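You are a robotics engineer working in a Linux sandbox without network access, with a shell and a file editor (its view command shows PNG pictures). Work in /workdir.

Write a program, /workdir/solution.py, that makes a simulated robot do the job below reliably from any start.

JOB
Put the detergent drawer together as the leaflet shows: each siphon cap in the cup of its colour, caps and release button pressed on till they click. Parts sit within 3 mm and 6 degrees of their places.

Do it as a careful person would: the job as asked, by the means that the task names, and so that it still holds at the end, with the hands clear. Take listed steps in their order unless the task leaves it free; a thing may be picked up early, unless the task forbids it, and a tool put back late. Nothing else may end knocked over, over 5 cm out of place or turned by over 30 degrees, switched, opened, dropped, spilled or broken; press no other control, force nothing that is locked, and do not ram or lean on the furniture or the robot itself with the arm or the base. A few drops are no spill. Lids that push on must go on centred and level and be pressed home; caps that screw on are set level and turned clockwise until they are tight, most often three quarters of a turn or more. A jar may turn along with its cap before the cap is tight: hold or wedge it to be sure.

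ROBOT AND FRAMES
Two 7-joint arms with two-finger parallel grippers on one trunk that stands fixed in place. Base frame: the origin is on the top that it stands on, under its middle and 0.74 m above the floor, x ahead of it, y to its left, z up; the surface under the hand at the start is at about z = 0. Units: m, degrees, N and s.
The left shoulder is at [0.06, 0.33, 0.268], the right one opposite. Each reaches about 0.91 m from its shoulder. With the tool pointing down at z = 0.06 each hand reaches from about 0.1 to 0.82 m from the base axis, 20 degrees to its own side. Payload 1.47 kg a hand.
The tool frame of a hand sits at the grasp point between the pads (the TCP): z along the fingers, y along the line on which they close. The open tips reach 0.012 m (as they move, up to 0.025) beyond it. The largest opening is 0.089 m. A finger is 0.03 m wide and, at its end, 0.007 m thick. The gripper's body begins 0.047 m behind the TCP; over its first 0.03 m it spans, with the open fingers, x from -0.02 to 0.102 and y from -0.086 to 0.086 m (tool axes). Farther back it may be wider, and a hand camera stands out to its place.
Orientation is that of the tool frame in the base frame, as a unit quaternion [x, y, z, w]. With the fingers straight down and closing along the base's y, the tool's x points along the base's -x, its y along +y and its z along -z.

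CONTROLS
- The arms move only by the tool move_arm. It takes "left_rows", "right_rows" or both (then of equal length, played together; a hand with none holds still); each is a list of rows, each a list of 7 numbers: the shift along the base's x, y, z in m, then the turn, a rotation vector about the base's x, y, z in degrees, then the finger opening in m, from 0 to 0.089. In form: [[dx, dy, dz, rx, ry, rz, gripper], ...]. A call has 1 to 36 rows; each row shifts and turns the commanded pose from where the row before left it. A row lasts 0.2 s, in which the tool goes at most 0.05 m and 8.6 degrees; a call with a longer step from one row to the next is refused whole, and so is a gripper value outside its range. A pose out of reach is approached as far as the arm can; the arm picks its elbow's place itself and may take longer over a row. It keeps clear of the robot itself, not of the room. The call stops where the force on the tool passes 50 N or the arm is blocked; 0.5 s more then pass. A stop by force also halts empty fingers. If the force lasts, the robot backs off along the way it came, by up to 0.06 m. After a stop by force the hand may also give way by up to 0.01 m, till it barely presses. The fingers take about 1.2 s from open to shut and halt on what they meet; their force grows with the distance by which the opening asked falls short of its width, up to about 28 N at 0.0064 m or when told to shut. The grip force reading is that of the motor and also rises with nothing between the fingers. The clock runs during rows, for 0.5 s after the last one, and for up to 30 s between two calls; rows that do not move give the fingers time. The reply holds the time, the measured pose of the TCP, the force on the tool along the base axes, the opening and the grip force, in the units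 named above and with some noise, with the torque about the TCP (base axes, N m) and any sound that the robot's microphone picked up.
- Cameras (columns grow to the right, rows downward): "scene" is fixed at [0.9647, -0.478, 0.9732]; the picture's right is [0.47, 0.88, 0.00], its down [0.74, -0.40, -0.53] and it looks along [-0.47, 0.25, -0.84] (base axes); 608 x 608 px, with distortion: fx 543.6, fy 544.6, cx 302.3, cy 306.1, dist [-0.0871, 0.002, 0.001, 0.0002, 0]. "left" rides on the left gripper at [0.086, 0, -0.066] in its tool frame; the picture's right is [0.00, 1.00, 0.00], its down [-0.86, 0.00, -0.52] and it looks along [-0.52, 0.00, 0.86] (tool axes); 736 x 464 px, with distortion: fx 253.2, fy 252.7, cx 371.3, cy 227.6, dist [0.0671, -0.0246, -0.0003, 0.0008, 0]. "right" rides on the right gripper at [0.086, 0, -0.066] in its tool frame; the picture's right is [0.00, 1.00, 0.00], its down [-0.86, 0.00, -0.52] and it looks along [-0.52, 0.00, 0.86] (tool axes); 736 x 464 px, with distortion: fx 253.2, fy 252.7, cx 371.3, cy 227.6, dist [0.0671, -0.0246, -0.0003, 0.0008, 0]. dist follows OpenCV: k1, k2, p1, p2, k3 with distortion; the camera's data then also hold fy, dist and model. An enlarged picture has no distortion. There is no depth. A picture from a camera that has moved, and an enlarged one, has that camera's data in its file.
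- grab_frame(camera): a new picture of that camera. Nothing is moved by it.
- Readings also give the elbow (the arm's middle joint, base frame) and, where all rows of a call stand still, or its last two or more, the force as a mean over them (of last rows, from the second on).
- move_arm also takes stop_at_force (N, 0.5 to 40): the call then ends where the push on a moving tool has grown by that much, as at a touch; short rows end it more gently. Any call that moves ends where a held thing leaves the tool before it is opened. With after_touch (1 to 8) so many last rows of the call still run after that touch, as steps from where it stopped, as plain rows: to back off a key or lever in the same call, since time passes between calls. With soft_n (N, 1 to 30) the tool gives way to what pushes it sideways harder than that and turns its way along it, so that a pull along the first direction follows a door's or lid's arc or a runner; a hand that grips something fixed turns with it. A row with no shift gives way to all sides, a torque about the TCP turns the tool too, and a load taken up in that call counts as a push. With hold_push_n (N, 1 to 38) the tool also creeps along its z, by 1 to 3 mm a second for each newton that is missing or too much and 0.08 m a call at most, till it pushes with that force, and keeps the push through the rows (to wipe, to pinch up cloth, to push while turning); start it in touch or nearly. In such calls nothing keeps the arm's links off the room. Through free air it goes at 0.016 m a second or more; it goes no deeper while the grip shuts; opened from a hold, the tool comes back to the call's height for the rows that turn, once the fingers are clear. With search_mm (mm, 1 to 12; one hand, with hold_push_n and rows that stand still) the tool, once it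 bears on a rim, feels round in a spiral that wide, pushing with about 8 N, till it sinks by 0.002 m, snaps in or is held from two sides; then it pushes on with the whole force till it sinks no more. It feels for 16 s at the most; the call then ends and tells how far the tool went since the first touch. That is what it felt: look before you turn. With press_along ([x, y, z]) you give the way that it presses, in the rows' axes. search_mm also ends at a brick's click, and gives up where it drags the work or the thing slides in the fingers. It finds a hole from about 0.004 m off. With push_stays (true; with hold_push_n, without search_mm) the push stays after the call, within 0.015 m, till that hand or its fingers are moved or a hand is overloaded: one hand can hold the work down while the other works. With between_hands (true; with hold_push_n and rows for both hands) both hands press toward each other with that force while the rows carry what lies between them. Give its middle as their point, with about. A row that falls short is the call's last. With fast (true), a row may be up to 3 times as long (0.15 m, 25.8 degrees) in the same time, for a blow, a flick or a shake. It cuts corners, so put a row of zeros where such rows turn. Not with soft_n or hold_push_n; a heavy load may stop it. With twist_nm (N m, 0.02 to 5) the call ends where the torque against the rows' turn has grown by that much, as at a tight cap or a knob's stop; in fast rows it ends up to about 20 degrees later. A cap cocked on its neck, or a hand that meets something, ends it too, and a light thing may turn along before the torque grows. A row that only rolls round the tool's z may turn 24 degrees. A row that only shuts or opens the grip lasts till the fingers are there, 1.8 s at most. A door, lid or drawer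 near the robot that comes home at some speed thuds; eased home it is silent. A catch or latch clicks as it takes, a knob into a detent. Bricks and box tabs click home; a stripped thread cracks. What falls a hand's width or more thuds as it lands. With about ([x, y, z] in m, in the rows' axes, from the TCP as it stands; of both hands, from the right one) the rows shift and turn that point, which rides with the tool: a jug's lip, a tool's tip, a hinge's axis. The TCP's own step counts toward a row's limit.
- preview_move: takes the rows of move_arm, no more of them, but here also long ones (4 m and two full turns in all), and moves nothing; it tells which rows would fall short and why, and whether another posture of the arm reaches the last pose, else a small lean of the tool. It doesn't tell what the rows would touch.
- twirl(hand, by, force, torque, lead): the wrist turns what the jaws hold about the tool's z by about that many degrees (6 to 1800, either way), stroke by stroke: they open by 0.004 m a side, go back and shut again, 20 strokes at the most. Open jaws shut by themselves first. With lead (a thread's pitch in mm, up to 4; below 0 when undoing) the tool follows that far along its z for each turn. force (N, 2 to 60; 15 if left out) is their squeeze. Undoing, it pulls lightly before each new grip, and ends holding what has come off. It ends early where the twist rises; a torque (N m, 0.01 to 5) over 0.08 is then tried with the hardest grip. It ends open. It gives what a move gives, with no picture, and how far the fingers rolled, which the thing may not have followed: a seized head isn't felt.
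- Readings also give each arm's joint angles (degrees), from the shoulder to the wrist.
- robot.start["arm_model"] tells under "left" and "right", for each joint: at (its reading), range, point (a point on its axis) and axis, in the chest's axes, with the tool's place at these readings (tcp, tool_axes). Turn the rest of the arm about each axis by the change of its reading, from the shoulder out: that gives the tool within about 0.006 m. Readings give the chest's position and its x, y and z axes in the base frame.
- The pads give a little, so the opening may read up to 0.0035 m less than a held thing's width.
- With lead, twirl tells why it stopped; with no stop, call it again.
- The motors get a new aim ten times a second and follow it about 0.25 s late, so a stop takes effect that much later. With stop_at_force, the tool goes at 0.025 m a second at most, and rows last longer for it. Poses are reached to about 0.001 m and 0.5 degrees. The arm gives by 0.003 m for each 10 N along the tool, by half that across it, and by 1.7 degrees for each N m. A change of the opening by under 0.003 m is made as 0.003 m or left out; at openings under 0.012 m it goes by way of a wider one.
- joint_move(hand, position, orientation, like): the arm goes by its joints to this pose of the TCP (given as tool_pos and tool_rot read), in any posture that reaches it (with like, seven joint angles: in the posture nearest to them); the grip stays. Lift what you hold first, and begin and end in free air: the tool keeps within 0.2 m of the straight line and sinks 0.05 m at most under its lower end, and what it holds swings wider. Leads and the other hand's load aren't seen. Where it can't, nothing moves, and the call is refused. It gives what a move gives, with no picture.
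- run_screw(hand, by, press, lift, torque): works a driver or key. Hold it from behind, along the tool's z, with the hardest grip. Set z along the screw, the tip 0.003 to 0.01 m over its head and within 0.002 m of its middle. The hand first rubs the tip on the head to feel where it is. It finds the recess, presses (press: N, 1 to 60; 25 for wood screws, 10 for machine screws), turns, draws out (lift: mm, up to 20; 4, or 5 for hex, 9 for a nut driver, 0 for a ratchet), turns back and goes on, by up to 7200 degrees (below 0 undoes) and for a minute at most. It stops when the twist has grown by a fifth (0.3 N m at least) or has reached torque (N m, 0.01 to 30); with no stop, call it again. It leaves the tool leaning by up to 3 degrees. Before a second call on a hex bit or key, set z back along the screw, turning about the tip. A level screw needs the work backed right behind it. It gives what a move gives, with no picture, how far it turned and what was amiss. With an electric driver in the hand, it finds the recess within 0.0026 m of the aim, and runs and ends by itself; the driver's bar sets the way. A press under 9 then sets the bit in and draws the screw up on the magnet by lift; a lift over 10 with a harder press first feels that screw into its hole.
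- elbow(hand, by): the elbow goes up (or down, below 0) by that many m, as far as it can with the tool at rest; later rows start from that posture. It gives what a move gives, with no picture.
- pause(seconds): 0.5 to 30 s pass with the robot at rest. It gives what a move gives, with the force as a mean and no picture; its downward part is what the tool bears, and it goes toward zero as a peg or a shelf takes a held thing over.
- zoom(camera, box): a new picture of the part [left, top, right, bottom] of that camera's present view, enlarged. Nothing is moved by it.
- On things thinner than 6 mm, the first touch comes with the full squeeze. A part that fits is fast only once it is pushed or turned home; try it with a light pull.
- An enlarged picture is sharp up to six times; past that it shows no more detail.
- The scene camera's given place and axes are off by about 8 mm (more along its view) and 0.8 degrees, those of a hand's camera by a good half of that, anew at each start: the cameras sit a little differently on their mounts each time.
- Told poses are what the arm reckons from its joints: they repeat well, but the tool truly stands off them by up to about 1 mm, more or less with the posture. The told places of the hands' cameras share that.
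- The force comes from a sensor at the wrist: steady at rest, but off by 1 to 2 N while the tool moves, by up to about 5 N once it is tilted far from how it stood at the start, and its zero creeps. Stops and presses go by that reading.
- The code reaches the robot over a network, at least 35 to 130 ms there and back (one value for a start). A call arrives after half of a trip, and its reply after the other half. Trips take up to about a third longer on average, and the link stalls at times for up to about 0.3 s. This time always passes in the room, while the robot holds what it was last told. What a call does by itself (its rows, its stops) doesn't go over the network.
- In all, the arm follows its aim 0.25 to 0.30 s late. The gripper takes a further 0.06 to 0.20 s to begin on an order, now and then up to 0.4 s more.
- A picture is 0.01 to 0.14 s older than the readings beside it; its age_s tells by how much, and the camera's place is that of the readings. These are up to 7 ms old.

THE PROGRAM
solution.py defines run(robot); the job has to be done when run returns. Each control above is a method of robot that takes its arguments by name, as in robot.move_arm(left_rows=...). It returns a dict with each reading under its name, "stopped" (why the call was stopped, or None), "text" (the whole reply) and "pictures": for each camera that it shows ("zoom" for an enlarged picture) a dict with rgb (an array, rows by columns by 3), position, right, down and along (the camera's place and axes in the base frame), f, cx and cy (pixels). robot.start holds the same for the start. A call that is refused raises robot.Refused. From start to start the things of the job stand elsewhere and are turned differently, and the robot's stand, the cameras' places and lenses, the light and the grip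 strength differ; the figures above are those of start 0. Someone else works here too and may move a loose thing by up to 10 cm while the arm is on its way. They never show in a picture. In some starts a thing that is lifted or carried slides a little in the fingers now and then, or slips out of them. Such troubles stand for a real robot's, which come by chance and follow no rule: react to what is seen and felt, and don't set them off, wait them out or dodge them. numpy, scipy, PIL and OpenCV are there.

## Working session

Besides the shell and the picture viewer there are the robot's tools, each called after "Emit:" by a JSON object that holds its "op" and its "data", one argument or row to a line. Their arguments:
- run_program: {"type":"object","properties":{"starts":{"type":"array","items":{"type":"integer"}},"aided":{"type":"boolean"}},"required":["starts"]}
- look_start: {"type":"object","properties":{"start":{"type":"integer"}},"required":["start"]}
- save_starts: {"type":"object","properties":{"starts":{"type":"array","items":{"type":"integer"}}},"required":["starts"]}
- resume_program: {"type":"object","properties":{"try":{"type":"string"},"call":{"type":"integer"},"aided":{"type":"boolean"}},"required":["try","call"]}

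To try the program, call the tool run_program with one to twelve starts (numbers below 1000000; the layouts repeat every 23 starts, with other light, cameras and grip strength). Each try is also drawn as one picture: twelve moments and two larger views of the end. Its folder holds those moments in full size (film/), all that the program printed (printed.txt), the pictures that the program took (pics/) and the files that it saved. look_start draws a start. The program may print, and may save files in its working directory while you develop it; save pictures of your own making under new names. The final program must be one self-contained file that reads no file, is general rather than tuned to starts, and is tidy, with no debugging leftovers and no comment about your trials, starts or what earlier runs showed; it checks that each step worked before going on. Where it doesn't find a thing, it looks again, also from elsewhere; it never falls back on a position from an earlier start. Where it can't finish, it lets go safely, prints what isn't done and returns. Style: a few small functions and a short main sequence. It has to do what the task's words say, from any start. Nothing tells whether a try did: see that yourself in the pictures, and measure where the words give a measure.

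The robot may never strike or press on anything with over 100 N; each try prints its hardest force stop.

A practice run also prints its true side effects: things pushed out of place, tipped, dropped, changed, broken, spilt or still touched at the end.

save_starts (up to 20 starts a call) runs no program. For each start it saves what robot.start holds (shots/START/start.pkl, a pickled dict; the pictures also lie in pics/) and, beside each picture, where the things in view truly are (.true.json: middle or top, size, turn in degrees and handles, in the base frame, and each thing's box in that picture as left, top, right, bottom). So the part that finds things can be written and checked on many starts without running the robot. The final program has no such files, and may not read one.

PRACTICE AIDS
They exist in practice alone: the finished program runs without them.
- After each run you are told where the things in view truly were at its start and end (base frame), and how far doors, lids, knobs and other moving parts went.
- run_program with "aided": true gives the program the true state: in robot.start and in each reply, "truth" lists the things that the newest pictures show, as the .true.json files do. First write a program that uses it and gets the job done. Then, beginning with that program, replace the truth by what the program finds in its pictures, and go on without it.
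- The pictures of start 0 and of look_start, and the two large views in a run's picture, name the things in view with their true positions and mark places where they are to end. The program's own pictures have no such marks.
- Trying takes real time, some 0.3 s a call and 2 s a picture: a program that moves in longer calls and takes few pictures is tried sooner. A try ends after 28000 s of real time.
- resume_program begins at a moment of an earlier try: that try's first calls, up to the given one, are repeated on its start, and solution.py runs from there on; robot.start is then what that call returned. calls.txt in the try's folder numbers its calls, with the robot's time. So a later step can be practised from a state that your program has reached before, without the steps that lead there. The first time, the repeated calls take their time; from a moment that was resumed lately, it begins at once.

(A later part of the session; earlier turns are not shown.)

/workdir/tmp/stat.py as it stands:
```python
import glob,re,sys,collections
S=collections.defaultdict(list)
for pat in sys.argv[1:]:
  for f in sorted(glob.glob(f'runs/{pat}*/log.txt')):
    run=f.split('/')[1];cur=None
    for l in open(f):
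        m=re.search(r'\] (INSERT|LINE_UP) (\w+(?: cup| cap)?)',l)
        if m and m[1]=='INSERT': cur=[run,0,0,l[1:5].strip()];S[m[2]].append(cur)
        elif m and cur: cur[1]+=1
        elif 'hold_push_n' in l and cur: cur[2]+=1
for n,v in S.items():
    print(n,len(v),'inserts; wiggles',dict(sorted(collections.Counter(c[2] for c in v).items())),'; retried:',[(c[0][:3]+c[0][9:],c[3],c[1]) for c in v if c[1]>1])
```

Emit:
{"op": "run_program", "data": {
  "starts": [212,213,214,215,216,217,218,219,220,221,222,229],
  "aided": true
}}

```text
start 212: the program ran to its end; ended at 585 s after 373 calls; force stops 0; side effects: none; picture: runs/031_start212/film.png
truly, at the start (base frame, m): detergent drawer middle [0.323, -0.374, 0.023], turned -121.0 degrees; drawer divider middle [0.619, -0.425, 0.036], turned -50.0 degrees; liquid flap middle [0.586, -0.453, 0.035], turned 40.0 degrees; softener cup middle [0.346, -0.627, 0.016], turned -52.0 degrees; bleach cup middle [0.493, -0.605, 0.016], turned -120.0 degrees; cup cover middle [0.357, -0.15, 0.009], turned -59.0 degrees; drawer front middle [0.14, -0.09, 0.029], turned -159.0 degrees; blue siphon cap middle [0.151, -0.23, 0.008], turned 11.0 degrees; green siphon cap middle [0.493, -0.7, 0.008], turned 34.0 degrees; release button middle [0.221, -0.283, 0.009], turned -60.0 degrees; leaflet middle [0.564, -0.071, 0.133], turned -45.0 degrees; slotted block middle [0.603, -0.439, 0.01], turned -50.0 degrees
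truly, at the end (base frame, m): detergent drawer middle [0.326, -0.376, 0.023], turned -121.0 degrees; drawer divider middle [0.325, -0.378, 0.032], turned -121.0 degrees; liquid flap middle [0.279, -0.398, 0.031], turned 59.0 degrees; softener cup middle [0.375, -0.352, 0.02], turned -120.0 degrees; bleach cup middle [0.338, -0.415, 0.02], turned -121.0 degrees; cup cover middle [0.359, -0.378, 0.045], turned -120.0 degrees; drawer front middle [0.383, -0.281, 0.03], turned -121.0 degrees; blue siphon cap middle [0.387, -0.332, 0.03], turned -150.0 degrees; green siphon cap middle [0.331, -0.426, 0.03], turned 3.0 degrees; release button middle [0.313, -0.46, 0.039], turned -143.0 degrees; leaflet middle [0.564, -0.071, 0.133], turned -45.0 degrees; slotted block middle [0.602, -0.439, 0.01], turned -50.0 degrees
clock 584.3 calls 373 pics 138 cpu 113 wall 2307

start 213: the program ran to its end; ended at 646 s after 437 calls; force stops 0; side effects: none; picture: runs/031_start213/film.png
truly, at the start (base frame, m): detergent drawer middle [0.251, 0.232, 0.023], turned -1.0 degrees; drawer divider middle [0.257, 0.039, 0.036], turned -103.0 degrees; liquid flap middle [0.214, 0.049, 0.035], turned -13.0 degrees; softener cup middle [0.122, -0.026, 0.016], turned 117.0 degrees; bleach cup middle [0.198, -0.189, 0.016], turned 34.0 degrees; cup cover middle [0.229, 0.516, 0.009], turned 99.0 degrees; drawer front middle [0.382, 0.574, 0.029], turned -59.0 degrees; blue siphon cap middle [0.314, 0.374, 0.008], turned 157.0 degrees; green siphon cap middle [0.334, 0.089, 0.008], turned -42.0 degrees; leaflet middle [0.563, 0.284, 0.133], turned -77.0 degrees; slotted block middle [0.236, 0.044, 0.01], turned -103.0 degrees
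truly, at the end (base frame, m): detergent drawer middle [0.257, 0.233, 0.023], turned -1.0 degrees; drawer divider middle [0.261, 0.233, 0.032], turned -1.0 degrees; liquid flap middle [0.3, 0.202, 0.031], turned 0.0 degrees; softener cup middle [0.213, 0.263, 0.02], turned -1.0 degrees; bleach cup middle [0.285, 0.262, 0.02], turned -1.0 degrees; cup cover middle [0.244, 0.262, 0.045], turned -1.0 degrees; drawer front middle [0.147, 0.235, 0.03], turned -1.0 degrees; blue siphon cap middle [0.189, 0.263, 0.03], turned 33.0 degrees; green siphon cap middle [0.298, 0.262, 0.03], turned 18.0 degrees; release button middle [0.337, 0.263, 0.039], turned -14.0 degrees; slotted block middle [0.235, 0.044, 0.01], turned -103.0 degrees; leaflet middle [0.563, 0.284, 0.133], turned -77.0 degrees
[241] green cap: it is not where it was
clock 646.2 calls 437 pics 141 cpu 113 wall 2686

start 214: the program ran to its end; ended at 811 s after 503 calls; force stops 0; side effects: none; picture: runs/031_start214/film.png
truly, at the start (base frame, m): detergent drawer middle [0.274, 0.41, 0.023], turned 22.0 degrees; drawer divider middle [0.249, 0.085, 0.036], turned -107.0 degrees; liquid flap middle [0.207, 0.097, 0.035], turned -17.0 degrees; softener cup middle [0.076, 0.137, 0.016], turned 27.0 degrees; bleach cup middle [0.377, 0.303, 0.016], turned 132.0 degrees; cup cover middle [0.51, 0.346, 0.009], turned 53.0 degrees; drawer front middle [0.523, 0.518, 0.029], turned 94.0 degrees; blue siphon cap middle [0.407, 0.188, 0.008], turned 113.0 degrees; green siphon cap middle [0.191, 0.207, 0.008], turned 101.0 degrees; release button middle [0.43, 0.391, 0.009], turned -149.0 degrees; leaflet middle [0.549, 0.098, 0.133], turned -136.0 degrees; slotted block middle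 [0.228, 0.091, 0.01], turned -107.0 degrees
truly, at the end (base frame, m): detergent drawer middle [0.276, 0.41, 0.023], turned 23.0 degrees; drawer divider middle [0.28, 0.411, 0.032], turned 23.0 degrees; liquid flap middle [0.328, 0.4, 0.031], turned 23.0 degrees; softener cup middle [0.224, 0.419, 0.02], turned 24.0 degrees; bleach cup middle [0.29, 0.448, 0.02], turned 23.0 degrees; cup cover middle [0.252, 0.43, 0.045], turned 23.0 degrees; drawer front middle [0.175, 0.366, 0.03], turned 23.0 degrees; blue siphon cap middle [0.202, 0.41, 0.03], turned 132.0 degrees; green siphon cap middle [0.302, 0.453, 0.03], turned -77.0 degrees; release button middle [0.337, 0.47, 0.039], turned 67.0 degrees; slotted block middle [0.227, 0.091, 0.01], turned -107.0 degrees; cordless toothbrush middle [-0.38, -0.497, 0.143], turned -135.0 degrees; leaflet middle [0.549, 0.098, 0.133], turned -136.0 degrees; cordless flosser middle [-0.444, -0.56, 0.141], turned -135.0 degrees
[254] green cap: it has slipped out of the fingers
[272] green cap: it has slipped out of the fingers
[365] cover: it has slipped out of the fingers
clock 810.1 calls 503 pics 166 cpu 172 wall 3130

start 215: the program ran to its end; ended at 626 s after 411 calls; force stops 0; side effects: none; picture: runs/031_start215/film.png
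truly, at the start (base frame, m): detergent drawer middle [0.225, -0.474, 0.023], turned -53.0 degrees; drawer divider middle [0.492, -0.487, 0.036], turned -53.0 degrees; liquid flap middle [0.457, -0.514, 0.035], turned 37.0 degrees; softener cup middle [0.377, -0.603, 0.016], turned 12.0 degrees; bleach cup middle [0.489, -0.692, 0.016], turned 107.0 degrees; cup cover middle [0.284, -0.274, 0.009], turned -124.0 degrees; drawer front middle [0.151, -0.159, 0.029], turned 118.0 degrees; blue siphon cap middle [0.447, -0.306, 0.008], turned 32.0 degrees; green siphon cap middle [0.404, -0.374, 0.008], turned 111.0 degrees; release button middle [0.375, -0.309, 0.009], turned -155.0 degrees; leaflet middle [0.54, -0.117, 0.133], turned -52.0 degrees; slotted block middle [0.474, -0.501, 0.01], turned -53.0 degrees
truly, at the end (base frame, m): detergent drawer middle [0.227, -0.476, 0.023], turned -53.0 degrees; drawer divider middle [0.23, -0.48, 0.032], turned 127.0 degrees; liquid flap middle [0.23, -0.529, 0.031], turned -53.0 degrees; softener cup middle [0.225, -0.423, 0.02], turned -53.0 degrees; bleach cup middle [0.268, -0.481, 0.02], turned -53.0 degrees; cup cover middle [0.243, -0.448, 0.045], turned -53.0 degrees; drawer front middle [0.161, -0.388, 0.03], turned -53.0 degrees; blue siphon cap middle [0.21, -0.404, 0.03], turned -144.0 degrees; green siphon cap middle [0.276, -0.491, 0.03], turned 52.0 degrees; release button middle [0.3, -0.522, 0.039], turned -65.0 degrees; slotted block middle [0.474, -0.501, 0.01], turned -53.0 degrees; leaflet middle [0.54, -0.117, 0.133], turned -52.0 degrees
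[149] blue cap: it is not where it was
clock 625.7 calls 411 pics 140 cpu 103 wall 2548

start 216: the program ran to its end; ended at 740 s after 470 calls; force stops 0; side effects: none; picture: runs/031_start216/film.png
truly, at the start (base frame, m): detergent drawer middle [0.332, -0.294, 0.023], turned -43.0 degrees; drawer divider middle [0.637, -0.346, 0.036], turned -45.0 degrees; liquid flap middle [0.606, -0.377, 0.035], turned 45.0 degrees; softener cup middle [0.481, -0.438, 0.016], turned -12.0 degrees; bleach cup middle [0.258, -0.417, 0.016], turned -69.0 degrees; cup cover middle [0.132, -0.193, 0.009], turned -35.0 degrees; drawer front middle [0.155, 0.048, 0.029], turned 53.0 degrees; blue siphon cap middle [0.459, -0.247, 0.008], turned -135.0 degrees; green siphon cap middle [0.342, -0.603, 0.008], turned 89.0 degrees; release button middle [0.201, -0.055, 0.009], turned 42.0 degrees; leaflet middle [0.489, -0.019, 0.133], turned -47.0 degrees
truly, at the end (base frame, m): detergent drawer middle [0.336, -0.294, 0.023], turned -44.0 degrees; drawer divider middle [0.338, -0.296, 0.032], turned -44.0 degrees; liquid flap middle [0.348, -0.345, 0.031], turned 136.0 degrees; softener cup middle [0.324, -0.242, 0.02], turned -44.0 degrees; bleach cup middle [0.376, -0.291, 0.02], turned -44.0 degrees; cup cover middle [0.346, -0.262, 0.045], turned -44.0 degrees; drawer front middle [0.256, -0.218, 0.03], turned -44.0 degrees; blue siphon cap middle [0.307, -0.225, 0.03], turned -78.0 degrees; green siphon cap middle [0.386, -0.3, 0.03], turned 45.0 degrees; release button middle [0.415, -0.326, 0.039], turned -73.0 degrees; leaflet middle [0.489, -0.019, 0.133], turned -47.0 degrees; slotted block middle [0.621, -0.361, 0.01], turned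 -45.0 degrees
[379] front: it has slipped out of the fingers
[416] front: it has slipped out of the fingers
clock 739.7 calls 470 pics 165 cpu 153 wall 2776

start 217: the program ran to its end; ended at 757 s after 456 calls; force stops 0; side effects: none; picture: runs/031_start217/film.png
truly, at the start (base frame, m): detergent drawer middle [0.361, -0.361, 0.023], turned 138.0 degrees; drawer divider middle [0.554, -0.51, 0.036], turned -44.0 degrees; liquid flap middle [0.523, -0.542, 0.035], turned 46.0 degrees; softener cup middle [0.23, -0.446, 0.016], turned -73.0 degrees; bleach cup middle [0.555, -0.668, 0.016], turned -127.0 degrees; cup cover middle [0.188, -0.15, 0.009], turned 48.0 degrees; drawer front middle [0.052, -0.07, 0.029], turned -44.0 degrees; blue siphon cap middle [0.507, -0.39, 0.008], turned 50.0 degrees; green siphon cap middle [0.291, -0.535, 0.008], turned -38.0 degrees; release button middle [0.333, -0.163, 0.009], turned -163.0 degrees; leaflet middle [0.549, -0.142, 0.133], turned -35.0 degrees; slotted block middle [0.538, -0.526, 0.01], turned -44.0 degrees
truly, at the end (base frame, m): detergent drawer middle [0.363, -0.361, 0.023], turned 139.0 degrees; drawer divider middle [0.361, -0.359, 0.032], turned -41.0 degrees; liquid flap middle [0.35, -0.31, 0.031], turned 139.0 degrees; softener cup middle [0.378, -0.412, 0.02], turned 139.0 degrees; bleach cup middle [0.323, -0.365, 0.02], turned 138.0 degrees; cup cover middle [0.354, -0.392, 0.045], turned 139.0 degrees; drawer front middle [0.445, -0.434, 0.03], turned 139.0 degrees; blue siphon cap middle [0.396, -0.428, 0.03], turned -114.0 degrees; green siphon cap middle [0.313, -0.356, 0.03], turned 2.0 degrees; release button middle [0.283, -0.332, 0.039],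 turned -55.0 degrees; slotted block middle [0.538, -0.526, 0.01], turned -44.0 degrees; leaflet middle [0.549, -0.142, 0.133], turned -35.0 degrees
[97] blue cup: it is not where it was
[415] front: the hand met something on its way down
clock 756.4 calls 456 pics 158 cpu 154 wall 2814

start 218: the program ran to its end; ended at 719 s after 450 calls; force stops 0; side effects: none; picture: runs/031_start218/film.png
truly, at the start (base frame, m): detergent drawer middle [0.327, -0.242, 0.023], turned 43.0 degrees; drawer divider middle [0.613, -0.423, 0.036], turned -16.0 degrees; liquid flap middle [0.601, -0.465, 0.035], turned 74.0 degrees; softener cup middle [0.428, -0.376, 0.016], turned -7.0 degrees; bleach cup middle [0.304, -0.566, 0.016], turned 17.0 degrees; cup cover middle [0.075, -0.149, 0.009], turned -138.0 degrees; drawer front middle [0.218, -0.096, 0.029], turned -126.0 degrees; blue siphon cap middle [0.322, -0.094, 0.008], turned 127.0 degrees; green siphon cap middle [0.61, -0.611, 0.008], turned -94.0 degrees; release button middle [0.168, -0.346, 0.009], turned 32.0 degrees; leaflet middle [0.551, -0.07, 0.133], turned -51.0 degrees; slotted block middle [0.607, -0.444, 0.01], turned -16.0 degrees
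truly, at the end (base frame, m): detergent drawer middle [0.332, -0.241, 0.023], turned 42.0 degrees; drawer divider middle [0.334, -0.238, 0.032], turned 42.0 degrees; liquid flap middle [0.384, -0.233, 0.031], turned 42.0 degrees; softener cup middle [0.279, -0.249, 0.02], turned 42.0 degrees; bleach cup middle [0.332, -0.2, 0.02], turned 42.0 degrees; cup cover middle [0.302, -0.228, 0.045], turned 42.0 degrees; drawer front middle [0.25, -0.315, 0.03], turned 42.0 degrees; blue siphon cap middle [0.261, -0.265, 0.03], turned 54.0 degrees; green siphon cap middle [0.342, -0.191, 0.03], turned 99.0 degrees; release button middle [0.37, -0.164, 0.039], turned -94.0 degrees; slotted block middle [0.607, -0.444, 0.01], turned -16.0 degrees; leaflet middle [0.551, -0.07, 0.133], turned -51.0 degrees
[290] cover: it has slipped out of the fingers
[340] button: no way there
clock 718.6 calls 450 pics 146 cpu 136 wall 2785

start 219: the program ran to its end; ended at 765 s after 457 calls; force stops 0; side effects: none; picture: runs/031_start219/film.png
truly, at the start (base frame, m): detergent drawer middle [0.482, -0.254, 0.023], turned -122.0 degrees; drawer divider middle [0.221, -0.142, 0.036], turned 121.0 degrees; liquid flap middle [0.259, -0.119, 0.035], turned -149.0 degrees; softener cup middle [0.375, 0.015, 0.016], turned -64.0 degrees; bleach cup middle [0.276, -0.301, 0.016], turned -109.0 degrees; cup cover middle [0.522, -0.502, 0.009], turned -107.0 degrees; drawer front middle [0.616, -0.299, 0.029], turned 129.0 degrees; blue siphon cap middle [0.326, -0.231, 0.008], turned -176.0 degrees; green siphon cap middle [0.087, -0.209, 0.008], turned 179.0 degrees; release button middle [0.327, -0.43, 0.009], turned -165.0 degrees; leaflet middle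 [0.251, -0.557, 0.133], turned 137.0 degrees; slotted block middle [0.24, -0.13, 0.01], turned 121.0 degrees
truly, at the end (base frame, m): detergent drawer middle [0.488, -0.252, 0.023], turned -122.0 degrees; drawer divider middle [0.485, -0.255, 0.032], turned 58.0 degrees; liquid flap middle [0.439, -0.273, 0.031], turned -122.0 degrees; softener cup middle [0.536, -0.229, 0.02], turned -122.0 degrees; bleach cup middle [0.499, -0.291, 0.02], turned -122.0 degrees; cup cover middle [0.521, -0.255, 0.045], turned -122.0 degrees; drawer front middle [0.546, -0.158, 0.03], turned -122.0 degrees; blue siphon cap middle [0.549, -0.209, 0.03], turned 46.0 degrees; green siphon cap middle [0.492, -0.302, 0.03], turned -56.0 degrees; release button middle [0.472, -0.335, 0.039], turned -99.0 degrees; slotted block middle [0.24, -0.13, 0.01], turned 121.0 degrees
[99] blue cup: it has slipped out of the fingers
[333] button: it has slipped out of the fingers
[370] button: it has slipped out of the fingers
clock 764.5 calls 457 pics 164 cpu 182 wall 2812

start 220: the program ran to its end; ended at 729 s after 472 calls; force stops 0; side effects: none; picture: runs/031_start220/film.png
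truly, at the start (base frame, m): detergent drawer middle [0.382, -0.265, 0.023], turned -124.0 degrees; drawer divider middle [0.485, -0.437, 0.036], turned -15.0 degrees; liquid flap middle [0.474, -0.479, 0.035], turned 75.0 degrees; softener cup middle [0.158, -0.268, 0.016], turned -27.0 degrees; bleach cup middle [0.673, -0.513, 0.016], turned 165.0 degrees; cup cover middle [0.213, 0.034, 0.009], turned 135.0 degrees; drawer front middle [0.152, -0.118, 0.029], turned 16.0 degrees; blue siphon cap middle [0.31, -0.082, 0.008], turned 33.0 degrees; green siphon cap middle [0.582, -0.608, 0.008], turned -49.0 degrees; release button middle [0.358, -0.123, 0.009], turned -11.0 degrees; leaflet middle [0.503, -0.019, 0.133], turned -51.0 degrees; slotted block middle [0.48, -0.458, 0.01], turned -15.0 degrees
truly, at the end (base frame, m): detergent drawer middle [0.385, -0.268, 0.023], turned -124.0 degrees; drawer divider middle [0.383, -0.27, 0.032], turned 56.0 degrees; liquid flap middle [0.337, -0.288, 0.031], turned 56.0 degrees; softener cup middle [0.434, -0.247, 0.02], turned -124.0 degrees; bleach cup middle [0.395, -0.307, 0.02], turned -124.0 degrees; cup cover middle [0.418, -0.272, 0.045], turned -124.0 degrees; drawer front middle [0.446, -0.176, 0.03], turned -124.0 degrees; blue siphon cap middle [0.448, -0.227, 0.03], turned 121.0 degrees; green siphon cap middle [0.387, -0.317, 0.03], turned 13.0 degrees; release button middle [0.367, -0.351, 0.039], turned 107.0 degrees; leaflet middle [0.503, -0.019, 0.133], turned -51.0 degrees; slotted block middle [0.48, -0.458, 0.01], turned -15.0 degrees
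[59] not found: flap
[165] green cup: it has slipped out of the fingers
[224] blue cap: it has slipped out of the fingers
clock 728.8 calls 472 pics 172 cpu 135 wall 2768

start 221: the program ran to its end; ended at 659 s after 444 calls; force stops 0; side effects: none; picture: runs/031_start221/film.png
truly, at the start (base frame, m): detergent drawer middle [0.294, -0.295, 0.023], turned 104.0 degrees; drawer divider middle [0.529, -0.394, 0.036], turned -45.0 degrees; liquid flap middle [0.498, -0.426, 0.035], turned 45.0 degrees; softener cup middle [0.594, -0.639, 0.016], turned -43.0 degrees; bleach cup middle [0.727, -0.484, 0.016], turned -141.0 degrees; cup cover middle [0.119, -0.122, 0.009], turned -95.0 degrees; drawer front middle [0.203, 0.029, 0.029], turned 152.0 degrees; blue siphon cap middle [0.388, -0.205, 0.008], turned -39.0 degrees; green siphon cap middle [0.374, -0.525, 0.008], turned 88.0 degrees; release button middle [0.489, -0.256, 0.009], turned -3.0 degrees; leaflet middle [0.533, -0.074, 0.133], turned -43.0 degrees; slotted block middle [0.514, -0.41, 0.01], turned -45.0 degrees
truly, at the end (base frame, m): detergent drawer middle [0.296, -0.296, 0.023], turned 105.0 degrees; drawer divider middle [0.296, -0.292, 0.032], turned -75.0 degrees; liquid flap middle [0.314, -0.247, 0.031], turned 104.0 degrees; softener cup middle [0.28, -0.347, 0.02], turned 105.0 degrees; bleach cup middle [0.262, -0.277, 0.02], turned 104.0 degrees; cup cover middle [0.273, -0.318, 0.045], turned 105.0 degrees; drawer front middle [0.325, -0.403, 0.03], turned 105.0 degrees; blue siphon cap middle [0.286, -0.37, 0.03], turned -18.0 degrees; green siphon cap middle [0.259, -0.264, 0.03], turned -88.0 degrees; release button middle [0.246,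 -0.227, 0.039], turned -105.0 degrees; slotted block middle [0.514, -0.41, 0.01], turned -45.0 degrees; leaflet middle [0.533, -0.074, 0.133], turned -43.0 degrees
[136] green cup: it has slipped out of the fingers
clock 658.2 calls 444 pics 143 cpu 121 wall 2552

start 222: the program ran to its end; ended at 819 s after 499 calls; force stops 0; side effects: none; picture: runs/031_start222/film.png
truly, at the start (base frame, m): detergent drawer middle [0.302, 0.234, 0.023], turned -167.0 degrees; drawer divider middle [0.174, 0.022, 0.036], turned -139.0 degrees; liquid flap middle [0.145, 0.055, 0.035], turned -49.0 degrees; softener cup middle [0.208, 0.404, 0.016], turned 77.0 degrees; bleach cup middle [0.065, -0.123, 0.016], turned 99.0 degrees; cup cover middle [0.307, 0.508, 0.009], turned 100.0 degrees; drawer front middle [0.506, 0.526, 0.029], turned -176.0 degrees; blue siphon cap middle [0.405, 0.472, 0.008], turned -139.0 degrees; green siphon cap middle [-0.001, 0.15, 0.008], turned -169.0 degrees; release button middle [0.498, 0.333, 0.009], turned 52.0 degrees; leaflet middle [0.518, 0.098, 0.133], turned -138.0 degrees; slotted block middle [0.159, 0.039, 0.01], turned -139.0 degrees
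truly, at the end (base frame, m): detergent drawer middle [0.306, 0.231, 0.023], turned -166.0 degrees; drawer divider middle [0.303, 0.231, 0.032], turned 14.0 degrees; liquid flap middle [0.257, 0.25, 0.031], turned 14.0 degrees; softener cup middle [0.357, 0.213, 0.02], turned -166.0 degrees; bleach cup middle [0.286, 0.196, 0.02], turned -166.0 degrees; cup cover middle [0.327, 0.205, 0.045], turned -166.0 degrees; drawer front middle [0.413, 0.257, 0.03], turned -166.0 degrees; blue siphon cap middle [0.38, 0.218, 0.03], turned 20.0 degrees; green siphon cap middle [0.274, 0.193, 0.03], turned -18.0 degrees; release button middle [0.236, 0.182, 0.039], turned -134.0 degrees; leaflet middle [0.518, 0.098, 0.133], turned -138.0 degrees; cordless toothbrush middle [-0.451, -0.497, 0.143], turned -135.0 degrees; slotted block middle [0.159, 0.039, 0.01], turned -139.0 degrees; cordless flosser middle [-0.514, -0.56, 0.141], turned -135.0 degrees
[386] front: it has slipped out of the fingers
[402] front: it has slipped out of the fingers
[421] front: it has slipped out of the fingers
[459] front: it has slipped out of the fingers
clock 818.1 calls 499 pics 169 cpu 187 wall 2990

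start 229: the program ran to its end; ended at 604 s after 384 calls; force stops 0; side effects: none; picture: runs/031_start229/film.png
truly, at the start (base frame, m): detergent drawer middle [0.362, 0.304, 0.023], turned -40.0 degrees; drawer divider middle [0.212, 0.022, 0.036], turned -135.0 degrees; liquid flap middle [0.181, 0.053, 0.035], turned -45.0 degrees; bleach cup middle [0.041, 0.197, 0.016], turned -121.0 degrees; cup cover middle [0.374, 0.539, 0.009], turned -174.0 degrees; drawer front middle [0.705, 0.454, 0.029], turned 67.0 degrees; blue siphon cap middle [0.538, 0.381, 0.008], turned 111.0 degrees; green siphon cap middle [0.313, 0.142, 0.008], turned -144.0 degrees; release button middle [0.491, 0.581, 0.009], turned 161.0 degrees; leaflet middle [0.606, 0.096, 0.133], turned -139.0 degrees; slotted block middle [0.196, 0.037, 0.01], turned -135.0 degrees
truly, at the end (base frame, m): detergent drawer middle [0.367, 0.305, 0.023], turned -40.0 degrees; drawer divider middle [0.369, 0.303, 0.032], turned -40.0 degrees; liquid flap middle [0.381, 0.255, 0.031], turned -40.0 degrees; softener cup middle [0.352, 0.356, 0.02], turned -40.0 degrees; bleach cup middle [0.406, 0.309, 0.02], turned -40.0 degrees; cup cover middle [0.374, 0.337, 0.045], turned -40.0 degrees; drawer front middle [0.282, 0.376, 0.03], turned -40.0 degrees; blue siphon cap middle [0.333, 0.372, 0.03], turned 18.0 degrees; green siphon cap middle [0.416, 0.301, 0.03], turned -88.0 degrees; release button middle [0.448, 0.278, 0.039], turned 156.0 degrees; slotted block middle [0.195, 0.038, 0.01], turned -135.0 degrees; cordless toothbrush middle [-0.38, -0.497, 0.143], turned -135.0 degrees; leaflet middle [0.606, 0.096, 0.133], turned -139.0 degrees; cordless flosser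 middle [-0.444, -0.56, 0.141], turned -135.0 degrees
clock 603.6 calls 384 pics 138 cpu 109 wall 2398
```

```bash
cd /workdir; ls; wc src/*.py sol.py solution.py; cat build.sh; python3 tmp/stat.py 031 | tail -30
```

```text
__pycache__
build.sh
dev.py
pics
runs
shots
sol.py
solution.py
src
src_bak_027
src_bak_029
start0
tmp
   338   2379  16111 src/a_base.py
   338   2384  18127 src/b_robot.py
   397   3141  23947 src/c_vision.py
   324   2084  17698 src/d_scene.py
   235   1579  13227 src/e_plan.py
   260   1099   9823 src/f_job.py
   142   1135  10349 src/tail.py
  1892  12666  98933 sol.py
  2034  13801 109282 solution.py
  5960  40268 317497 total
#!/bin/sh
cd /workdir; cat src/[a-z]_*.py > sol.py; cat sol.py src/tail.py > solution.py
divider 12 inserts; wiggles {0: 10, 1: 2} ; retried: []
flap 12 inserts; wiggles {0: 8, 1: 3, 3: 1} ; retried: []
blue cup 13 inserts; wiggles {0: 13} ; retried: []
green cup 13 inserts; wiggles {0: 9, 1: 4} ; retried: []
blue cap 12 inserts; wiggles {0: 7, 1: 5} ; retried: []
green cap 12 inserts; wiggles {0: 9, 1: 3} ; retried: []
cover 13 inserts; wiggles {0: 13} ; retried: []
button 12 inserts; wiggles {0: 6, 1: 6} ; retried: []
front 13 inserts; wiggles {0: 2, 1: 6, 2: 1, 3: 2, 6: 1, 7: 1} ; retried: [('031213', '390', 2), ('031220', '422', 3)]
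```

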